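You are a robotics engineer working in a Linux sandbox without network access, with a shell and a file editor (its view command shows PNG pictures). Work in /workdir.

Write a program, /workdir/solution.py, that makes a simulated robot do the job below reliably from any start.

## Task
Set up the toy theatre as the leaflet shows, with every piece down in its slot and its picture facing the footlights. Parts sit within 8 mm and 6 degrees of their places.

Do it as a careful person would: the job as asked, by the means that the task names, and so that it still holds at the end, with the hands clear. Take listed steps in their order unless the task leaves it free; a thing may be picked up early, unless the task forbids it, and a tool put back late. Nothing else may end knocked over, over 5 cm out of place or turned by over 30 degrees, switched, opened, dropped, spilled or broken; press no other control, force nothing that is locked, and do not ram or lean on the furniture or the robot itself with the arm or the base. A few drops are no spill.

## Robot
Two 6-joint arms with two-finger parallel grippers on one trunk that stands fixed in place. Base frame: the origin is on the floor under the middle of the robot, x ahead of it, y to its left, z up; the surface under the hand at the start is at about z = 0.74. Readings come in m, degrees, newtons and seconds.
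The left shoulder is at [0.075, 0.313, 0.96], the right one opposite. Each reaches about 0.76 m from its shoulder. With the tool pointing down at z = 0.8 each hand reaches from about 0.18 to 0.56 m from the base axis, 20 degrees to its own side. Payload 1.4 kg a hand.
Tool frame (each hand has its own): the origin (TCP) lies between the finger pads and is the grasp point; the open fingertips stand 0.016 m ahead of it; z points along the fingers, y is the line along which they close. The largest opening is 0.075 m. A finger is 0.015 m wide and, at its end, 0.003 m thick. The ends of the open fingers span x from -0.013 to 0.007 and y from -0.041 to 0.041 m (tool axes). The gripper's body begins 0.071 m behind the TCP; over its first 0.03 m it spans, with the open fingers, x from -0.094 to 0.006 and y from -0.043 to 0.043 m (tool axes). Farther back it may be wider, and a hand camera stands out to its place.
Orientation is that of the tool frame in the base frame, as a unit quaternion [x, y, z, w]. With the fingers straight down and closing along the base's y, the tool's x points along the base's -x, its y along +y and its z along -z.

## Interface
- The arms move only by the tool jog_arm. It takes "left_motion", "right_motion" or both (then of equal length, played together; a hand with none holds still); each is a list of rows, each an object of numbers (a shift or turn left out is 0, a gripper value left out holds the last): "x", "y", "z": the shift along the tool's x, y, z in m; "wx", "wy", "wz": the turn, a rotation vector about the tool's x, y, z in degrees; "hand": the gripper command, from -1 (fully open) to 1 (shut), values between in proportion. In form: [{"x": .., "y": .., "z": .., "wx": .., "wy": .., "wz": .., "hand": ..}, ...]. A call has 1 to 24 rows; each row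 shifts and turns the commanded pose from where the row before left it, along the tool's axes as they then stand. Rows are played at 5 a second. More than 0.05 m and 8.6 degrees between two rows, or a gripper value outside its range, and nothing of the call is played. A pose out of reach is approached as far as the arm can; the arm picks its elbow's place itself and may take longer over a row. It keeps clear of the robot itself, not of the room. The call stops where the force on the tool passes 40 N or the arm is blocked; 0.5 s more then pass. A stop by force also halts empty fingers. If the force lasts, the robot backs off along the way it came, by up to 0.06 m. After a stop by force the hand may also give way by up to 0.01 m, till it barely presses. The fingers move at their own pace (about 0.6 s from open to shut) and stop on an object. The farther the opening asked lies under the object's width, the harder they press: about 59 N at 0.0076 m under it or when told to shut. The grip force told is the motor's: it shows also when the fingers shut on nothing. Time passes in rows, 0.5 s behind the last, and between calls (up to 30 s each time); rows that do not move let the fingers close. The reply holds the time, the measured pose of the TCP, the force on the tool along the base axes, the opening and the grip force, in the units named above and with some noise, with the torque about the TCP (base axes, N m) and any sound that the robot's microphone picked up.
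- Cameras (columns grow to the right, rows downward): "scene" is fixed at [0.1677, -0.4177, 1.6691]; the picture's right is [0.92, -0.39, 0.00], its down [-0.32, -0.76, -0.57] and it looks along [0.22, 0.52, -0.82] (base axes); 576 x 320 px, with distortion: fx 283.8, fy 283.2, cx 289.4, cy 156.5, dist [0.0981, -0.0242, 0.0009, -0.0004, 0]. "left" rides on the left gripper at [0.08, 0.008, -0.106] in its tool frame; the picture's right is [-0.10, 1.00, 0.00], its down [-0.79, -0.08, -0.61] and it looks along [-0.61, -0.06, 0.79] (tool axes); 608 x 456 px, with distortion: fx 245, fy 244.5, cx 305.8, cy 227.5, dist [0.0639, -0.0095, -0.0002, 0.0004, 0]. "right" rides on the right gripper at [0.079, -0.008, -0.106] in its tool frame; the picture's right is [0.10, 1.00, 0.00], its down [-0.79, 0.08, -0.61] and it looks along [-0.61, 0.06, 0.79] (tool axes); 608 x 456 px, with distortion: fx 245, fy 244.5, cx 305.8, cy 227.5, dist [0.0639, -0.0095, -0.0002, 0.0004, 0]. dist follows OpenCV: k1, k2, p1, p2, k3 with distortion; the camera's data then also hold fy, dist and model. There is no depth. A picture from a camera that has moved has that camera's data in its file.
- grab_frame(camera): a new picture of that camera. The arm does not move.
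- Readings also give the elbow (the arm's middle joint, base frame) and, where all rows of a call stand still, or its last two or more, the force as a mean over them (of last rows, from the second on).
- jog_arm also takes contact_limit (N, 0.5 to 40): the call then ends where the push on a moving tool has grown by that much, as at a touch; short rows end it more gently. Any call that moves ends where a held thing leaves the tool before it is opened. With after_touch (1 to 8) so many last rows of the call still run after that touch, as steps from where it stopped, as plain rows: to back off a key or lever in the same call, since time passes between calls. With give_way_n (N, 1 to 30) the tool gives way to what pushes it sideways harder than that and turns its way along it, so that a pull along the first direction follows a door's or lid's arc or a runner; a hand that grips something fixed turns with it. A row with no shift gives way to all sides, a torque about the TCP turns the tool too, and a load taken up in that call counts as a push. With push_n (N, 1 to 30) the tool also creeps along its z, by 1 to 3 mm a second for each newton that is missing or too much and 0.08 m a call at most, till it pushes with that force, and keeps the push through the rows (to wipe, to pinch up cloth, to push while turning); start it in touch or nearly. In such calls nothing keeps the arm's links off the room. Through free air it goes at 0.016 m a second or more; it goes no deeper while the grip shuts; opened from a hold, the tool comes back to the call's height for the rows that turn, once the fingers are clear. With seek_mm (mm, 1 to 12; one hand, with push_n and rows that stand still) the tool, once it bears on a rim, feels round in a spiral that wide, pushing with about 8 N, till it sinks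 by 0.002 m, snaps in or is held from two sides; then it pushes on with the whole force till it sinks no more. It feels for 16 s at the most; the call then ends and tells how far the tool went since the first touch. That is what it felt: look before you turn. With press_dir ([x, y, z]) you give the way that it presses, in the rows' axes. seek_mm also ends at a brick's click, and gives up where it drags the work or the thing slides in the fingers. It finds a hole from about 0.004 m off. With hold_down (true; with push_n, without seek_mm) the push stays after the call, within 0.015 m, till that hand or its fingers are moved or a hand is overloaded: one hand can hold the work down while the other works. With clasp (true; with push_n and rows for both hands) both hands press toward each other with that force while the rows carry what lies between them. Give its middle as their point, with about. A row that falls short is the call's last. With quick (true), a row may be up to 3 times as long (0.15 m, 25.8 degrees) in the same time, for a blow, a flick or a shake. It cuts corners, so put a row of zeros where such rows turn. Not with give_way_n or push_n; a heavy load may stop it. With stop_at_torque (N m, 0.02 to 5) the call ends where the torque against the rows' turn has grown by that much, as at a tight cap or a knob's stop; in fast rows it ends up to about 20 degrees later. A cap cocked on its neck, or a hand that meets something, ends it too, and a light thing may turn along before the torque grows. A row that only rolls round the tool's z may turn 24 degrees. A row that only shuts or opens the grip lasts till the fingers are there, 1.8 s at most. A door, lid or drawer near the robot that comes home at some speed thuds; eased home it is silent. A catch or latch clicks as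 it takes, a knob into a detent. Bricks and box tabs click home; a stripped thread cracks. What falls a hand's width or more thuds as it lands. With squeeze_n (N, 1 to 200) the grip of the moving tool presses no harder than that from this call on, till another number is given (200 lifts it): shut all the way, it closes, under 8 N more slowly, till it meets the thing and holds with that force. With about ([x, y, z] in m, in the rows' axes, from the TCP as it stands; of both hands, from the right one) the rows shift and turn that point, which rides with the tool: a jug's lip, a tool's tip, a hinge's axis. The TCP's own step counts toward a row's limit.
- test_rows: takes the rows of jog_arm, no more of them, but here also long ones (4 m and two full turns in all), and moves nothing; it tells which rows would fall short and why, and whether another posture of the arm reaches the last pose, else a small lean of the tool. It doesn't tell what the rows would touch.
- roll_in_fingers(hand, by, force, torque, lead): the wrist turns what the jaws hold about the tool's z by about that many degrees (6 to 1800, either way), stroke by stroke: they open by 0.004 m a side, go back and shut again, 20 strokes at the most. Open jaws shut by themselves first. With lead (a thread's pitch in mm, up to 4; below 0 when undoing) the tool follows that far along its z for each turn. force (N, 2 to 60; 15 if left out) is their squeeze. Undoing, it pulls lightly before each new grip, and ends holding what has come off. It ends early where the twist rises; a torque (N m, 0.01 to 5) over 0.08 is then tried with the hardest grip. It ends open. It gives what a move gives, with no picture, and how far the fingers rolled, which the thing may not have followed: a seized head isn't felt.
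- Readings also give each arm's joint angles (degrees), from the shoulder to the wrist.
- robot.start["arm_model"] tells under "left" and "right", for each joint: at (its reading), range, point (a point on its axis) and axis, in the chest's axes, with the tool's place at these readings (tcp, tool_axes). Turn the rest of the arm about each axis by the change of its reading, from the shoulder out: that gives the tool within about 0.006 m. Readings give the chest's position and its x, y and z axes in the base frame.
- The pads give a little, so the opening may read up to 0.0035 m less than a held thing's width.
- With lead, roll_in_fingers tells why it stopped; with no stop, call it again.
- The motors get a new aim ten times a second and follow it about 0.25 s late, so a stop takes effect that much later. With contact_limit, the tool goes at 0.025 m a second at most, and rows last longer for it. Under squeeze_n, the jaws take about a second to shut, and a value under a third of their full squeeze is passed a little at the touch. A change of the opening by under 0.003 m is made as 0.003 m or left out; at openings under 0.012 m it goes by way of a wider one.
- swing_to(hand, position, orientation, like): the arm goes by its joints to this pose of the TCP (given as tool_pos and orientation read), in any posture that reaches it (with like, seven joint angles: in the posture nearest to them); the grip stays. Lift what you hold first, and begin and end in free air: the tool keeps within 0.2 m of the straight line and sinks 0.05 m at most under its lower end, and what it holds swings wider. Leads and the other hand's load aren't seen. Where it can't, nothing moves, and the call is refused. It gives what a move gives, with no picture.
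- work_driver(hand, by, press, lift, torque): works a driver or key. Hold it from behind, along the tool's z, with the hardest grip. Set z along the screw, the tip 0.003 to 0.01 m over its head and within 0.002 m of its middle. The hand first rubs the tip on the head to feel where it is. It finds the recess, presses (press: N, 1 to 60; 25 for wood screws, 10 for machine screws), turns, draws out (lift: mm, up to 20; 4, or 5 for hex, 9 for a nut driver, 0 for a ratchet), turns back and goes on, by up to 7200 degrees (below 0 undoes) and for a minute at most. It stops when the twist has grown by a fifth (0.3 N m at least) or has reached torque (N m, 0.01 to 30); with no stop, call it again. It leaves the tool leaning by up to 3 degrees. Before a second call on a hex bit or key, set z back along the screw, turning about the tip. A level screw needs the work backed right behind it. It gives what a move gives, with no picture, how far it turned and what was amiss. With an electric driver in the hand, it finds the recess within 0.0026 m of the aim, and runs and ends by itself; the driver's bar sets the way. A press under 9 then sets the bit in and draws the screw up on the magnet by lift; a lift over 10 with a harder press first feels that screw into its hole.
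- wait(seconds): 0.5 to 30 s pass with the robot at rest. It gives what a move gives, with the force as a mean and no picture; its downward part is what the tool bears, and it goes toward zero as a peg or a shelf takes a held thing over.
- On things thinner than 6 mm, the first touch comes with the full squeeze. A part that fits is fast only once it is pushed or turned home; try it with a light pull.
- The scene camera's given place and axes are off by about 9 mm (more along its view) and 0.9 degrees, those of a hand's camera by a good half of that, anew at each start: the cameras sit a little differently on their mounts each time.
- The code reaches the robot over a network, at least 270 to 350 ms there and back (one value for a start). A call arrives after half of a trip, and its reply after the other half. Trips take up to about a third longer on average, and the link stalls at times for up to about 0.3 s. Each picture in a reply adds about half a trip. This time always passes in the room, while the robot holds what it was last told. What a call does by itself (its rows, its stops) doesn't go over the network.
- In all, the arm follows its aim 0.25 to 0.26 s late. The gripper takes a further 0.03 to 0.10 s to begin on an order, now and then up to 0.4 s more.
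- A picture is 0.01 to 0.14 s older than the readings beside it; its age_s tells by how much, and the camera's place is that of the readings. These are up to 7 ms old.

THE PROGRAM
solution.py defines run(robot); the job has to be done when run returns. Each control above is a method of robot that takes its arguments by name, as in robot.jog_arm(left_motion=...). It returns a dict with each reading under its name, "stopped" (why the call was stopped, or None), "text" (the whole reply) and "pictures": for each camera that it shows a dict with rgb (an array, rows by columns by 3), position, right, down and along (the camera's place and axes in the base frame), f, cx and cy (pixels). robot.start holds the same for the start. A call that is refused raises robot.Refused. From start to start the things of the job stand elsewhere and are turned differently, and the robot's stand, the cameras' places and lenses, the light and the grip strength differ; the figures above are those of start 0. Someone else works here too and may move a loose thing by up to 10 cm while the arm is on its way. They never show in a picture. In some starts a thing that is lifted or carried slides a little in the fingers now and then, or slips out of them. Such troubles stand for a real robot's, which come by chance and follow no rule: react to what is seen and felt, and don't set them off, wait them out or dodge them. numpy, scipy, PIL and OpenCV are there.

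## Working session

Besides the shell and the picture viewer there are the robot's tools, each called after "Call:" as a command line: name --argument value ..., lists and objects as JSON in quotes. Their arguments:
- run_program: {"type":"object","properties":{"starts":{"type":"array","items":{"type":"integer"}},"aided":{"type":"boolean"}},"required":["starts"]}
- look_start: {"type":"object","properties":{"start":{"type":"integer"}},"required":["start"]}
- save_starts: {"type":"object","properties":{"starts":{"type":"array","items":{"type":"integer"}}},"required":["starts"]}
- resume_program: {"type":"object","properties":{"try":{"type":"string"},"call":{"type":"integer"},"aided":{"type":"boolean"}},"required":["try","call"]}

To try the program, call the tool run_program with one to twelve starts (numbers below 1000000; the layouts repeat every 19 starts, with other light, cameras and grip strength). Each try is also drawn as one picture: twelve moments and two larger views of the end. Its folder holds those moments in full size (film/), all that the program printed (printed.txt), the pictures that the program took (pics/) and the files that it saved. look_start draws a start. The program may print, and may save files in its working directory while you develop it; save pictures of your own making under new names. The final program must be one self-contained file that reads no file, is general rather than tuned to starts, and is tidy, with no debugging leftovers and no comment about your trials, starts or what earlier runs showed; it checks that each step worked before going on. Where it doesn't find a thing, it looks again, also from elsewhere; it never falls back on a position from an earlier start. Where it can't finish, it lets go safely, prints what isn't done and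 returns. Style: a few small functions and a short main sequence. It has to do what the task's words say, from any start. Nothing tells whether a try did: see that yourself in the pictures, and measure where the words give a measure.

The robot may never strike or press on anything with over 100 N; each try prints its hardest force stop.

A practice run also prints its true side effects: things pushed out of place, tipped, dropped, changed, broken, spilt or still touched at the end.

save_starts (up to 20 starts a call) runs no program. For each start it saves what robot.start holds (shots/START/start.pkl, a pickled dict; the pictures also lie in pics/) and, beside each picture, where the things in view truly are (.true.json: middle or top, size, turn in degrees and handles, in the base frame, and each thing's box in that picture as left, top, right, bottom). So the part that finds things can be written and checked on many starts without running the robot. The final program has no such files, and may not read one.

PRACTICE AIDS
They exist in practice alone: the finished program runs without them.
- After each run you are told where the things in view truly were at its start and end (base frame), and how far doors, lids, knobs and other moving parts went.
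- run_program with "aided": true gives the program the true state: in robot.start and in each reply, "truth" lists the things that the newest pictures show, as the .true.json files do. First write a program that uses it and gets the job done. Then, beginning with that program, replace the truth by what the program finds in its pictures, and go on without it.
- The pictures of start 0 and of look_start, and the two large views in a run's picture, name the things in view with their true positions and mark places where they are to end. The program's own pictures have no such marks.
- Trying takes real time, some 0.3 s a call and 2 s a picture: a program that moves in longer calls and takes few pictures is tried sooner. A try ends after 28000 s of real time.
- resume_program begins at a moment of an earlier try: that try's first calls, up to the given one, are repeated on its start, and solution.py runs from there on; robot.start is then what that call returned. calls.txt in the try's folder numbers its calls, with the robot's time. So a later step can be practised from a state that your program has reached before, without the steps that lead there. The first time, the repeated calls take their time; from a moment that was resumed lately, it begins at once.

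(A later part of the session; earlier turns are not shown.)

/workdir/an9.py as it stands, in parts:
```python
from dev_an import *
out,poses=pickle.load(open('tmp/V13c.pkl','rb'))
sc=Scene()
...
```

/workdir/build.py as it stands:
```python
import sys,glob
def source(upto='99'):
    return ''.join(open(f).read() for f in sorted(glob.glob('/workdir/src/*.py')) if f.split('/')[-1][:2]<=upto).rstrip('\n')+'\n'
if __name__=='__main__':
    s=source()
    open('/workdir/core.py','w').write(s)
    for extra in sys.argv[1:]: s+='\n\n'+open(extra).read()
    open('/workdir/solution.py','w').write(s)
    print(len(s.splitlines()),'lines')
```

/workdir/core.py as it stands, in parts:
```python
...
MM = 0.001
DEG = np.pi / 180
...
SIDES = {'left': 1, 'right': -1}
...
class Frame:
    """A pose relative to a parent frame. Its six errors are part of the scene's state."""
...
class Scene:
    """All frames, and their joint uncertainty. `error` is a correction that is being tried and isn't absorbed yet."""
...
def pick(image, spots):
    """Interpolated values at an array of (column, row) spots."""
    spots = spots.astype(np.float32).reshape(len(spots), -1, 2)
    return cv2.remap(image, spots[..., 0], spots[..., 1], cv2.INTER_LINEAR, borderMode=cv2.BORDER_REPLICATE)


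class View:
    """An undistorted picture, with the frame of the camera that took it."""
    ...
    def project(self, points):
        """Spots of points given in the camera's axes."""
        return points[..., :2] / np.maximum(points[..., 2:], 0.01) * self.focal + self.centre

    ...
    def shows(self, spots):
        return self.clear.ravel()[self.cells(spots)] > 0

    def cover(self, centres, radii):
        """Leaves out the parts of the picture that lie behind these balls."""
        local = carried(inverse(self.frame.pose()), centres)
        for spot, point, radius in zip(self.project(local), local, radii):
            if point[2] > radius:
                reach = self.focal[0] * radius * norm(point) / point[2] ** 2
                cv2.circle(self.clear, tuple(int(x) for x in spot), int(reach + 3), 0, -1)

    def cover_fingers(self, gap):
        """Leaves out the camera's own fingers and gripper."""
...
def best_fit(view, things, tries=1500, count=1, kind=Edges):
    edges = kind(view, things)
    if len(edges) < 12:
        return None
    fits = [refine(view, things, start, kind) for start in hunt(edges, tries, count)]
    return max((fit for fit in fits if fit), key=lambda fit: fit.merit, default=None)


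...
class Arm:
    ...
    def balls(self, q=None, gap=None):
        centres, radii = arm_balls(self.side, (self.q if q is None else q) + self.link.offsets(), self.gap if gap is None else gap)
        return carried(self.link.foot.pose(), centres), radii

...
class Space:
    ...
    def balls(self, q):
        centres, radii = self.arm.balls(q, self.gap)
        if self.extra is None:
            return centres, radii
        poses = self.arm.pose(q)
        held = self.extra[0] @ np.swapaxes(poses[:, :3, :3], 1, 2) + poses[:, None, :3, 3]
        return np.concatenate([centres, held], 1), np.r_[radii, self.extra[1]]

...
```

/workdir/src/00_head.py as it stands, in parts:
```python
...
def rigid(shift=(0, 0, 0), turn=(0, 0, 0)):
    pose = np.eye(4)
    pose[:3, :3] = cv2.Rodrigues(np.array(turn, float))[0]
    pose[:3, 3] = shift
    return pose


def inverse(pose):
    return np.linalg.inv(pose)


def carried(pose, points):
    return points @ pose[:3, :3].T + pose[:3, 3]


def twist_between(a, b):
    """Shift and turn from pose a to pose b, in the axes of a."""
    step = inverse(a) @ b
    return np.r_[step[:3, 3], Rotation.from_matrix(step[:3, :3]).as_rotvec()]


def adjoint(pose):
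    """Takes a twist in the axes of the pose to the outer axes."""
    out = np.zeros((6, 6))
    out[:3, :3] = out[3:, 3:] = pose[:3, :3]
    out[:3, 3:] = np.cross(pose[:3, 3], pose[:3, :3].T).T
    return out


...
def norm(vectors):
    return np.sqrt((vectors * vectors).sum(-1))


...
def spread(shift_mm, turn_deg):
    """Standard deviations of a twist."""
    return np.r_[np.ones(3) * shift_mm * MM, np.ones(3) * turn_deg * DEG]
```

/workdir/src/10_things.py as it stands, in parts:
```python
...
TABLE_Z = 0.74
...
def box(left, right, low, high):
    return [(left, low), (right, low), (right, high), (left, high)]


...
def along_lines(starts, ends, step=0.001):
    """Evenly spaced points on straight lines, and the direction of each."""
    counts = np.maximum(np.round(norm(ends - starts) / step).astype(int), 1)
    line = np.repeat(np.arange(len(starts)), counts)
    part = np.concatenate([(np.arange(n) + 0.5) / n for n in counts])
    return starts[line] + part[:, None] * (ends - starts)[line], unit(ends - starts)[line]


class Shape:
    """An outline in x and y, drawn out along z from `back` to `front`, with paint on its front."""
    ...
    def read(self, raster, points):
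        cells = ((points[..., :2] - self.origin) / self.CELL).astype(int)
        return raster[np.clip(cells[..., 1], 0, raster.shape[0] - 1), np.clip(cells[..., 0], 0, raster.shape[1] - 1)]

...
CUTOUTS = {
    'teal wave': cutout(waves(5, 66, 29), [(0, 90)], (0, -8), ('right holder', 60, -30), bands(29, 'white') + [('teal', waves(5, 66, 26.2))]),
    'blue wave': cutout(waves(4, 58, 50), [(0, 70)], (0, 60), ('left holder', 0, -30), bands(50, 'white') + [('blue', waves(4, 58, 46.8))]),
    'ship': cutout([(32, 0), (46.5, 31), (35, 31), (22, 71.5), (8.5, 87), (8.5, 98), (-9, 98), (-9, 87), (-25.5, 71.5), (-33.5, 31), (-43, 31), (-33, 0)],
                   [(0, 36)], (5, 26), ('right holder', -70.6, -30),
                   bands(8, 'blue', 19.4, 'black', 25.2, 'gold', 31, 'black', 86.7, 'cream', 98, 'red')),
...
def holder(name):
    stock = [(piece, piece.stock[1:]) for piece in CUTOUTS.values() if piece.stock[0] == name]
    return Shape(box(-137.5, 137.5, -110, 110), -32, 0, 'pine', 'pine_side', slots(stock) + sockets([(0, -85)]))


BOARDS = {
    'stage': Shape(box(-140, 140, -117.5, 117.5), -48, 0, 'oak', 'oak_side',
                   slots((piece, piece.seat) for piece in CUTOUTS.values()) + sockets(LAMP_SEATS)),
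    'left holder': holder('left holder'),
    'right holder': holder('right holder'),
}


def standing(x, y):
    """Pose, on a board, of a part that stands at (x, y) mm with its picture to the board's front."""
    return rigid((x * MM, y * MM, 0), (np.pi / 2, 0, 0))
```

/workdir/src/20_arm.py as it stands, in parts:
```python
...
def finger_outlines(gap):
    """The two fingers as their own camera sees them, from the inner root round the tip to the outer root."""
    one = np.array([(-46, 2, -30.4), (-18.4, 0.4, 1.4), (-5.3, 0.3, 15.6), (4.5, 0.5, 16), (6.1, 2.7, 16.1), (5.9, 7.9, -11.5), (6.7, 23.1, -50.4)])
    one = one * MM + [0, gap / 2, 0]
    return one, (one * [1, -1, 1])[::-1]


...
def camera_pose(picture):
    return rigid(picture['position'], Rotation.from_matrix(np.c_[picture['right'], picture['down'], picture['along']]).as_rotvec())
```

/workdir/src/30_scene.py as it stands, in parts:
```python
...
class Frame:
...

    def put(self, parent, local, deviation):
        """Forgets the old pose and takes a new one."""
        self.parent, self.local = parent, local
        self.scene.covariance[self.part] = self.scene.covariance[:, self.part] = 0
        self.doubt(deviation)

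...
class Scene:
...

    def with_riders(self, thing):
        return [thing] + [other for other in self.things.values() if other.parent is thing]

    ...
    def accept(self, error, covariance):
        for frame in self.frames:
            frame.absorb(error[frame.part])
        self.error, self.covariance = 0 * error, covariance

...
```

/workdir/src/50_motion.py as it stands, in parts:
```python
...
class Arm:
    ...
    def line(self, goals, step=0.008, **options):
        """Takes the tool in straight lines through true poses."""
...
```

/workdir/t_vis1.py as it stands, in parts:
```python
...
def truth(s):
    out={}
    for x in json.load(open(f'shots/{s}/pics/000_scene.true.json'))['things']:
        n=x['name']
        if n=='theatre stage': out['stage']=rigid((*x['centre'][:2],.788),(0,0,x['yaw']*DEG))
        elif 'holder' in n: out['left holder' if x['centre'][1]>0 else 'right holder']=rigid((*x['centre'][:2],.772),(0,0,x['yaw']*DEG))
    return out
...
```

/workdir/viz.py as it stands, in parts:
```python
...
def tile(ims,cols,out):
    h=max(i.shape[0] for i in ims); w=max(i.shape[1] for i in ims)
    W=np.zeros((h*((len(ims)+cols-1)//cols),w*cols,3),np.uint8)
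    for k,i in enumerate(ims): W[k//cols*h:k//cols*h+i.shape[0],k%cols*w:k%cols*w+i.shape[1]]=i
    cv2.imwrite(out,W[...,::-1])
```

View /workdir/tmp/m.png

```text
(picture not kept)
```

```bash
cd /workdir && ls src
cat > an10.py <<'EOF'
from dev_an import *
out,poses=pickle.load(open('tmp/V13c.pkl','rb'))
sc=Scene(); h=Frame(sc,None,np.eye(4),np.zeros(6)); cam=Frame(sc,h,np.eye(4),np.zeros(6))
def tex(o,F,xr,yr,res):
    cam.local=o['M']; v=View(o['p'],cam); X,Y=np.meshgrid(np.arange(*xr,res),np.arange(*yr[::-1],-res))
    P=carried(F,np.stack([X,Y,0*X],-1)*MM); im=np.uint8(np.clip(pick(v.rgb,v.project(carried(inverse(o['C']),P))),0,255))
    for x in range(xr[0],xr[1],50): u=int((x-xr[0])/res); cv2.line(im,(u,0),(u,900),(0,255,255)); cv2.putText(im,str(x),(u+2,12),0,.35,(255,0,255))
    for y in range(yr[0],yr[1],50): u=int((yr[1]-y)/res); cv2.line(im,(0,u),(900,u),(0,255,255)); cv2.putText(im,str(y),(2,u-2),0,.35,(255,0,255))
    return im
F=rigid((.651,-.099,.74),(0,0,-92*DEG))@rigid((0,-.0965,0),(62*DEG,0,0))
ims=[tex(out[i],F,(-250,250),(-50,350),.85) for i in (0,3,13,17,18,22)]
ts=[x for x in json.load(open('shots/13/pics/000_scene.true.json'))['things'] if 'foot' in x['name']]; print(ts)
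crops=[]
for t in ts:
    P=np.array(t['centre'])
    for o in out:
        cam.local=o['M']; v=View(o['p'],cam); v.cover_fingers(o['gap']); l=carried(inverse(o['C']),P); s=v.project(l)
        if l[2]>0 and v.shows(s): crops.append((l[2],cv2.resize(cv2.getRectSubPix(np.uint8(np.clip(v.rgb,0,255)),(64,64),tuple(map(float,s))),(294,294),interpolation=cv2.INTER_CUBIC)))
crops.sort(key=lambda c:c[0]); print([round(c[0],2) for c in crops])
viz.tile(ims,3,'tmp/m.png'); a=cv2.imread('tmp/m.png'); viz.tile([c[1] for c in crops[:6]],6,'tmp/m2.png'); b=cv2.imread('tmp/m2.png')
cv2.imwrite('tmp/m.png',np.vstack([a[:,:b.shape[1]],b]))
EOF
python3 an10.py
```

```text
00_head.py
10_things.py
20_arm.py
30_scene.py
40_vision.py
50_motion.py
60_paths.py
[{'name': 'brass footlight', 'centre': [0.203, 0.364, 0.76], 'size': [0.018, 0.018, 0.04], 'yaw': 157.0, 'tilt': 0, 'foot_top_z': [0.74, 0.78], 'box': [140, 228, 151, 236]}, {'name': 'brass footlight', 'centre': [0.217, -0.355, 0.76], 'size': [0.018, 0.018, 0.04], 'yaw': 63.0, 'tilt': 0, 'foot_top_z': [0.74, 0.78], 'box': [400, 209, 410, 217]}]
[np.float64(0.15), np.float64(0.17), np.float64(0.23), np.float64(0.25), np.float64(0.53)]
```

View /workdir/tmp/m.png

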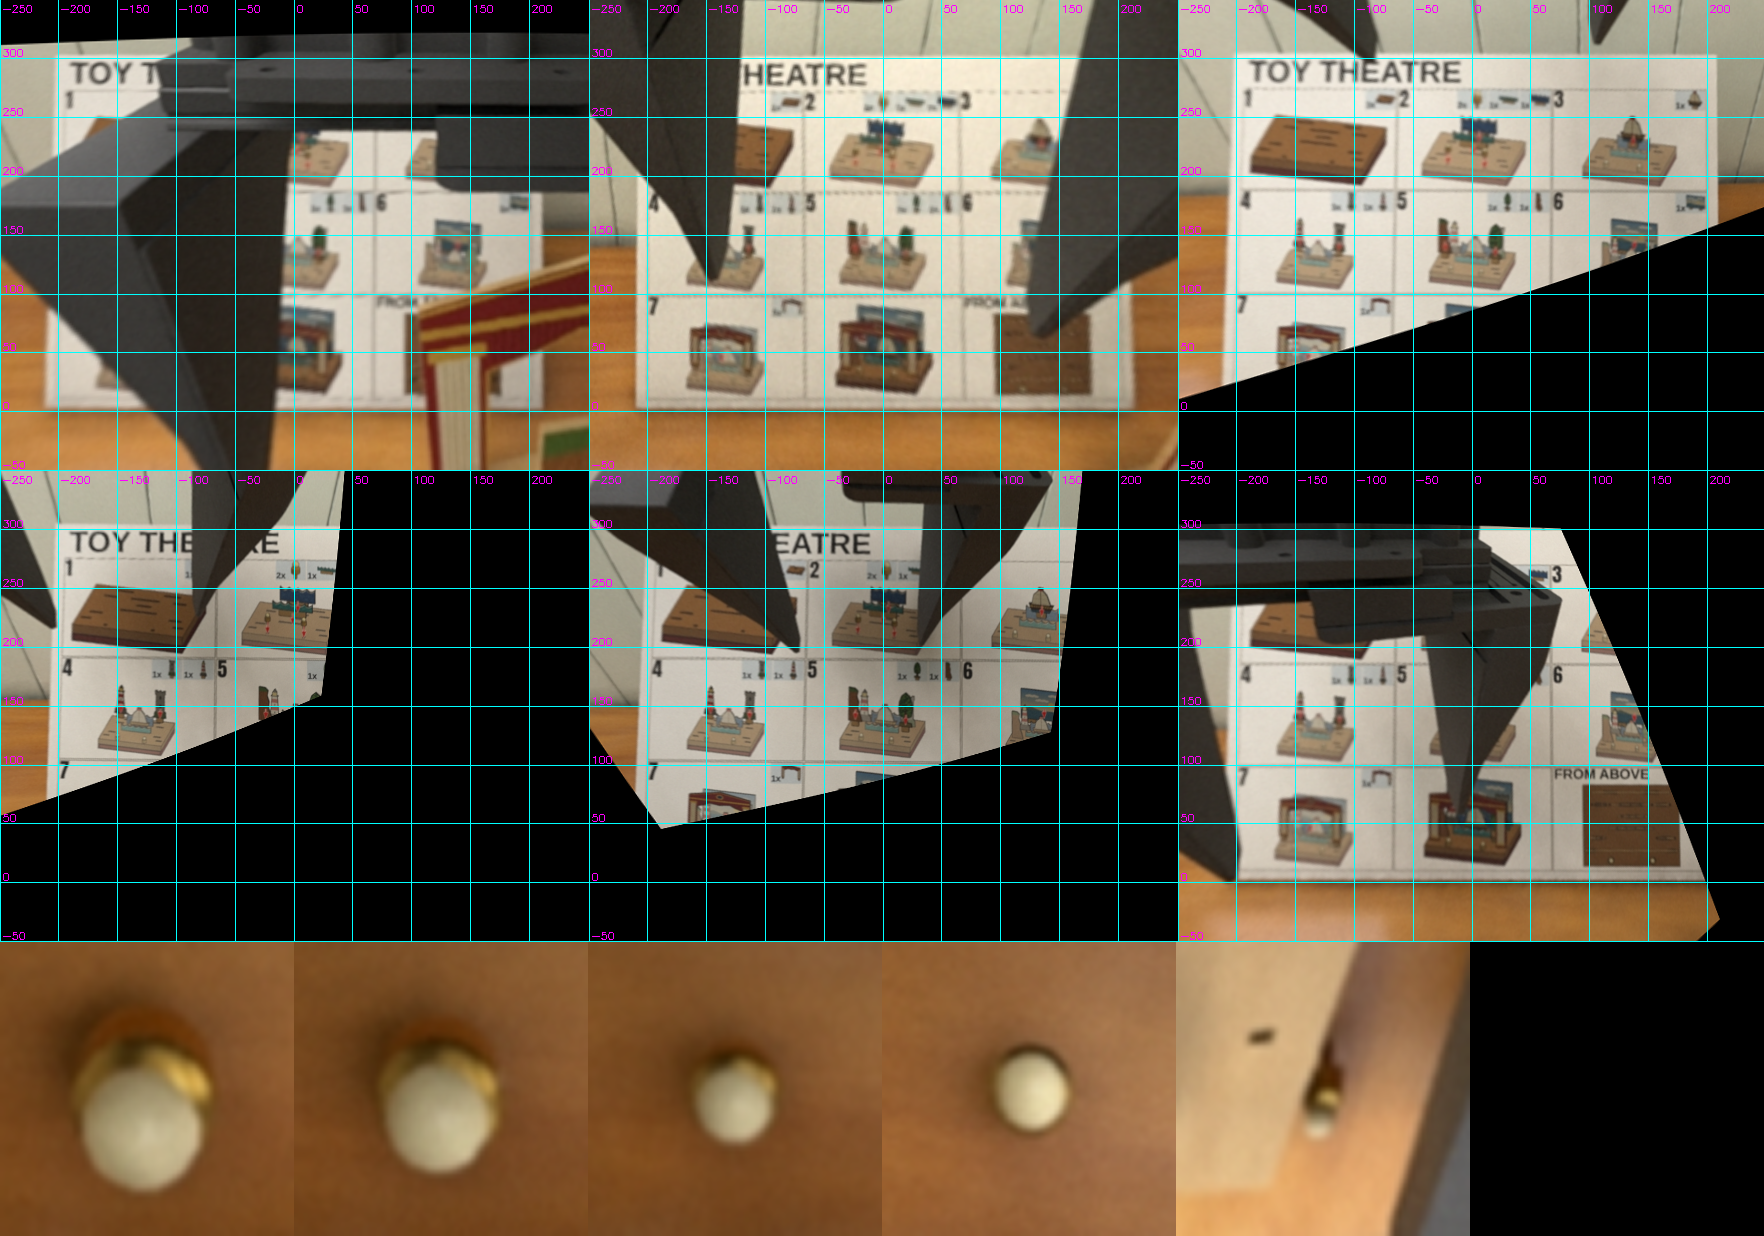

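```bash
cd /workdir && python3 - <<'EOF'
s=open('src/10_things.py').read()
s=s.replace("""    'right holder': holder('right holder'),
}
""","""    'right holder': holder('right holder'),
    'leaflet': Shape(box(-210, 210, 0, 300), -40, 0, 'paper', 'unknown',
                     [('brown', box(93, 176, 13, 84)), ('brown', [(-188, 214), (-93, 194), (-72, 240), (-165, 252)])]),
}
""")
s=s.replace('''def standing(''','''def board_pose(name, x, y, turn):
    place = rigid((x, y, TABLE_Z), (0, 0, turn))
    return place @ (rigid(turn=(61.5 * DEG, 0, 0)) if name == 'leaflet' else rigid((0, 0, -BOARDS[name].back)))


def standing(''')
open('src/10_things.py','w').write(s)
s=open('src/30_scene.py').read()
s=s.replace('''    def put(self''','''    def may_have_slid(self, shift_mm, turn_deg):
        """Adds doubt about where the frame is on the table, and how it is turned."""
        axes = adjoint(rigid() @ np.diag([1, 1, 1, 1]))
        axes[:3, :3] = axes[3:, 3:] = self.pose()[:3, :3].T
        root = axes * [shift_mm * MM, shift_mm * MM, 0, 0, 0, turn_deg * DEG]
        self.scene.covariance[self.part, self.part] += root @ root.T

    def put(self''').replace('''        axes = adjoint(rigid() @ np.diag([1, 1, 1, 1]))
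        axes[:3, :3] = axes[3:, 3:] = self.pose()[:3, :3].T
        root = axes * [''','''        root = np.kron(np.eye(2), self.pose()[:3, :3].T) * [''')
open('src/30_scene.py','w').write(s)
EOF
cat > src/70_looking.py <<'EOF'

# ---------------------------------------------------------------- looking

IN_SLOT = spread(np.array([0.5, 0.3, 0.3]), np.array([0.8, 0.3, 0.4]))
LEVEL = spread(0.3, 0.05)
LIKELY = {'stage': (0.43, 0.05, np.arange(0, 360, 20)), 'left holder': (0.42, 0.39, np.arange(-130, -49, 20)),
          'right holder': (0.42, -0.3, np.arange(-130, -49, 20)), 'leaflet': (0.66, 0.03, [-90])}


def calibrate_mount(arm, view):
    """Finds where a hand's camera sits from where it sees the open fingers."""
    outlines = finger_outlines(arm.gap)
    points, ways = along_lines(np.vstack([x[:-1] for x in outlines]), np.vstack([x[1:] for x in outlines]), 0.7 * MM)
    fingers = SimpleNamespace(shape=SimpleNamespace(edge_points=points, edge_ways=ways), pose=arm.link.pose, twists=arm.link.twists)
    fit = best_fit(view, [fingers], count=3, kind=FingerEdges)
    if fit and fit.share > 0.5:
        arm.scene.accept(fit.error, fit.covariance)
    return bool(fit and fit.share > 0.5)


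def put_board(scene, name, pose):
    new = name not in scene.things
    board = scene.place(name, BOARDS[name], None, pose, LEVEL)
    for piece_name, piece in CUTOUTS.items():
        if new and piece.stock[0] == name:
            scene.place(piece_name, piece.shape, board, standing(*piece.stock[1:]), IN_SLOT)
    return board


def search_board(view, name, poses, shift_mm):
    """Searches a view for a board around each of some poses. Keeps the result only if it is convincing."""
    scene = view.frame.scene
    before, best = scene.state(), None
    for pose in poses:
        board = put_board(scene, name, pose)
        board.may_have_slid(shift_mm, 7)
        fit = best_fit(view, scene.with_riders(board), tries=5000, count=2)
        if fit and (best is None or fit.merit > best[0].merit):
            best = fit, pose
    found = best is not None and best[0].share > 0.62 and best[0].merit > 50
    if found:
        put_board(scene, name, best[1])
        scene.accept(best[0].error, best[0].covariance)
    else:
        scene.restore(before)
    return best and best[0], found

EOF
python3 - <<'EOF'
s=open('/workdir/src/30_scene.py').read()
s=s.replace('''    def with_riders(''','''    def state(self):
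        return dict(self.things), [(frame, frame.parent, frame.local) for frame in self.things.values()], len(self.frames), self.covariance.copy()

    def restore(self, state):
        """Takes back what was placed since the state was noted."""
        self.things, places, count, self.covariance = state
        for frame, parent, local in places:
            frame.parent, frame.local = parent, local
        self.frames, self.error = self.frames[:count], np.zeros(len(self.covariance))

    def with_riders(''')
open('/workdir/src/30_scene.py','w').write(s)
EOF
cat > t_glob.py <<'EOF'
from dev_an import *
def go(s):
    r=pickle.load(open(f'shots/{s}/start.pkl','rb')); tr=truth(s); line=''
    for c in ('left','right','scene'):
        sc=Scene(); rob=SimpleNamespace(start=r); arms={k:Arm(rob,sc,k) for k in SIDES}; p=r['pictures'][c]; t=time.time()
        if c=='scene':
            v=View(p,Frame(sc,None,camera_pose(p),spread(np.array([5,5,10]),.6)))
            for a in arms.values(): v.cover(*a.balls())
        else:
            v=View(p,arms[c].camera); ok=calibrate_mount(arms[c],v); assert ok; v.cover_fingers(.075); v.cover(*arms['left' if c=='right' else 'right'].balls())
        line+=f'\n{s:2d} {c[0]} '
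        for n in ([c+' holder'] if c!='scene' else ['left holder','right holder'])+['stage','leaflet']:
            x,y,yaws=LIKELY[n]
            f,found=search_board(v,n,[board_pose(n,x,y,a*DEG) for a in yaws],70)
            e=''
            if found:
                T=sc.things[n].pose()
                e=twist_between(tr[n],T)/spread(1,1) if n in tr else np.r_[T[:2,3]*1000,0,0,0,np.arctan2(T[1,0],T[0,0])/DEG]
                e=f'{"BAD" if n in tr and (norm(e[:2])>25 or abs(e[5])>7) else ""}({e[0]:.0f},{e[1]:.0f},{e[5]:.0f})'
            line+=f'{n[:6]} {f.share if f else 0:.2f}/{f.merit if f else 0:.0f}{e} | '
        line+=f'{time.time()-t:.0f}s'
    return line
if __name__=='__main__':
    from multiprocessing import Pool
    cv2.setNumThreads(1)
    with Pool(2) as P: print(''.join(P.map(go,list(map(int,sys.argv[1:])) or range(19))))
EOF
export OMP_NUM_THREADS=1 OPENBLAS_NUM_THREADS=1; timeout 570 python3 t_glob.py
```

```text
 0 l left h 0.89/288(-0,4,3) | stage 0.85/94(-20,-0,3) | leafle 0.46/6 | 3s
 0 r right  0.92/631(4,1,-1) | stage 0.92/143(-13,9,-2) | leafle 0.33/-0 | 4s
 0 s left h 0.64/62(4,-18,1) | right  0.70/243(1,-8,0) | stage 0.16/-13 | leafle 0.77/36 | 3s
 1 l left h 0.92/298BAD(-21,-20,3) | stage 0.90/87(-17,-0,1) | leafle 0.11/-19 | 4s
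 1 r right  0.89/379(-6,-6,4) | stage 0.00/0 | leafle 0.00/0 | 1s
 1 s left h 0.95/250(7,-2,-1) | right  0.61/86 | stage 0.77/47 | leafle 0.84/51(691,218,-92) | 3s
 2 l left h 0.91/303BAD(-25,2,9) | stage 0.91/162BAD(-22,42,7) | leafle 0.99/43 | 4s
 2 r right  0.94/267(21,7,-4) | stage 0.90/127BAD(26,31,-5) | leafle 0.02/-14 | 4s
 2 s left h 0.93/168(4,8,0) | right  0.84/229(2,3,-0) | stage 0.93/47 | leafle 0.83/37 | 3s
 3 l left h 0.89/78(6,3,-1) | stage 0.79/133(-2,-12,-2) | leafle 0.00/0 | 4s
 3 r right  0.86/361(10,2,-1) | stage 0.81/55(18,-15,-2) | leafle 0.40/1 | 4s
 3 s left h 0.90/195(1,-9,-1) | right  0.52/32 | stage 0.80/59(-15,3,0) | leafle 0.84/38 | 3s
 4 l left h 0.93/419(-2,-5,-3) | stage 0.86/157(1,-23,-3) | leafle 0.81/45 | 4s
 4 r right  0.85/266(15,7,-3) | stage 0.82/92BAD(7,32,-3) | leafle 0.51/6 | 4s
 4 s left h 0.91/122(2,6,1) | right  0.56/89 | stage 0.50/12 | leafle 0.79/32 | 3s
 5 l left h 0.95/473(-2,-1,2) | stage 0.97/195(-5,16,3) | leafle 0.99/48 | 4s
 5 r right  0.94/846(12,-9,-3) | stage 0.91/182(21,14,-4) | leafle 0.48/9 | 5s
 5 s left h 0.90/183(11,8,-0) | right  0.72/225(7,10,0) | stage 0.87/100(5,12,-0) | leafle 0.88/82(648,-59,-95) | 5s
 6 l left h 0.92/438(-1,2,-1) | stage 0.90/217(-5,14,3) | leafle 0.91/48 | 4s
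 6 r right  0.93/416(-4,5,2) | stage 0.00/0 | leafle 0.78/10 | 1s
 6 s left h 0.89/167(-2,-2,0) | right  0.87/139(-5,2,0) | stage 0.91/99(-5,-2,1) | leafle 0.86/50 | 4s
 7 l left h 0.92/369(-3,-1,1) | stage 0.91/139(-3,7,1) | leafle 0.00/0 | 4s
 7 r right  0.97/514(-16,11,4) | stage 0.94/146(-15,-11,3) | leafle 0.21/-11 | 4s
 7 s left h 0.70/91(-4,-14,1) | right  0.80/294(-4,-6,0) | stage 0.30/-2 | leafle 0.91/49 | 3s
 8 l left h 0.93/428(13,20,-4) | stage 0.83/132(6,20,-4) | leafle 0.10/-22 | 4s
 8 r right  0.88/470(-6,-6,1) | stage 0.88/68(7,-5,1) | leafle 0.32/-2 | 4s
 8 s left h 0.92/217(3,-1,0) | right  0.55/33 | stage 0.74/55(8,8,-1) | leafle 0.85/37 | 3s
 9 l left h 0.92/399(-7,-3,-0) | stage 0.96/180(-7,3,0) | leafle 0.90/49 | 4s
 9 r right  0.92/286(10,15,-4) | stage 0.98/147BAD(15,35,-4) | leafle 0.81/32 | 4s
 9 s left h 0.84/202(-0,12,-1) | right  0.86/326(2,5,-0) | stage 0.84/111(3,6,-1) | leafle 0.83/57(645,45,-93) | 5s
10 l left h 0.90/241(19,0,-1) | stage 0.92/176(-5,-17,-2) | leafle 0.96/51(672,-18,-85) | 4s
10 r right  0.82/302(14,18,-4) | stage 0.44/8 | leafle 0.86/11 | 3s
10 s left h 0.83/182(-16,-17,0) | right  0.71/272(-8,-12,-0) | stage 0.85/110(-14,7,0) | leafle 0.88/66(666,22,-83) | 4s
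11 l left h 0.87/451(-0,1,2) | stage 0.92/167BAD(32,14,5) | leafle 1.00/16 | 4s
11 r right  0.98/588(-12,19,7) | stage 0.92/160BAD(-30,34,9) | leafle 0.98/30 | 4s
11 s left h 0.82/138(-8,3,-0) | right  0.69/234(-6,3,0) | stage 0.61/13 | leafle 0.81/47 | 3s
12 l left h 0.89/450(8,14,-3) | stage 0.95/202(17,-7,-4) | leafle 0.95/23 | 4s
12 r right  0.95/176(11,-0,-1) | stage 1.00/145BAD(-1,-32,3) | leafle 0.80/28 | 4s
12 s left h 0.76/58(10,1,0) | right  0.85/285(4,-1,0) | stage 0.80/90(2,-6,1) | leafle 0.89/55(689,148,-89) | 4s
13 l left h 0.92/502(-2,-2,-2) | stage 0.87/184(-1,-14,-2) | leafle 0.00/0 | 4s
13 r right  0.94/718(-5,4,1) | stage 0.68/154(-3,1,-0) | leafle 0.84/40 | 4s
13 s left h 0.86/226(-10,-3,-0) | right  0.89/221(-11,-0,-0) | stage 0.86/116(-11,-2,0) | leafle 0.77/50(555,-83,-92) | 4s
14 l left h 0.96/271(-13,3,4) | stage 0.94/182BAD(-38,-15,5) | leafle 0.99/43 | 4s
14 r right  0.88/267(21,13,-5) | stage 0.96/140BAD(-72,20,-8) | leafle 0.46/3 | 3s
14 s left h 0.91/190(-1,-10,-0) | right  0.62/144(-1,-19,-1) | stage 0.96/28 | leafle 0.76/28 | 2s
15 l left h 0.96/398(-9,-14,3) | stage 0.96/235(-9,2,4) | leafle 0.66/14 | 4s
15 r right  0.95/542(-0,-9,-4) | stage 1.00/157BAD(10,25,-6) | leafle 0.00/-7 | 4s
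15 s left h 0.94/356(-8,6,1) | right  0.86/131(-8,6,0) | stage 1.00/132(-4,5,0) | leafle 0.79/47 | 4s
16 l left h 0.93/424(2,6,4) | stage 0.91/151(3,19,2) | leafle 0.94/31 | 4s
16 r right  0.95/769(-3,-3,-1) | stage 0.86/133(5,12,-3) | leafle 1.00/40 | 4s
16 s left h 0.96/253(-2,-3,1) | right  0.74/90(-1,2,1) | stage 0.87/137(-3,-1,0) | leafle 0.81/85(598,84,-91) | 4s
17 l left h 0.88/268(12,-4,-2) | stage 0.96/177BAD(20,-37,-6) | leafle 0.95/37 | 4s
17 r right  0.96/163(9,0,-1) | stage 1.00/141(3,-12,1) | leafle 0.90/21 | 4s
17 s left h 0.79/127(7,8,-1) | right  0.79/201(5,3,-1) | stage 0.82/72(7,2,-0) | leafle 0.88/40 | 4s
18 l left h 0.89/465(6,3,-2) | stage 0.92/233(3,-1,2) | leafle 0.82/21 | 4s
18 r right  0.87/328(13,10,-2) | stage 1.00/62(6,19,-2) | leafle 0.80/20 | 4s
18 s left h 0.86/228(-7,-1,-1) | right  0.46/22 | stage 0.85/80(-6,-1,-1) | leafle 0.81/48 | 4s
```

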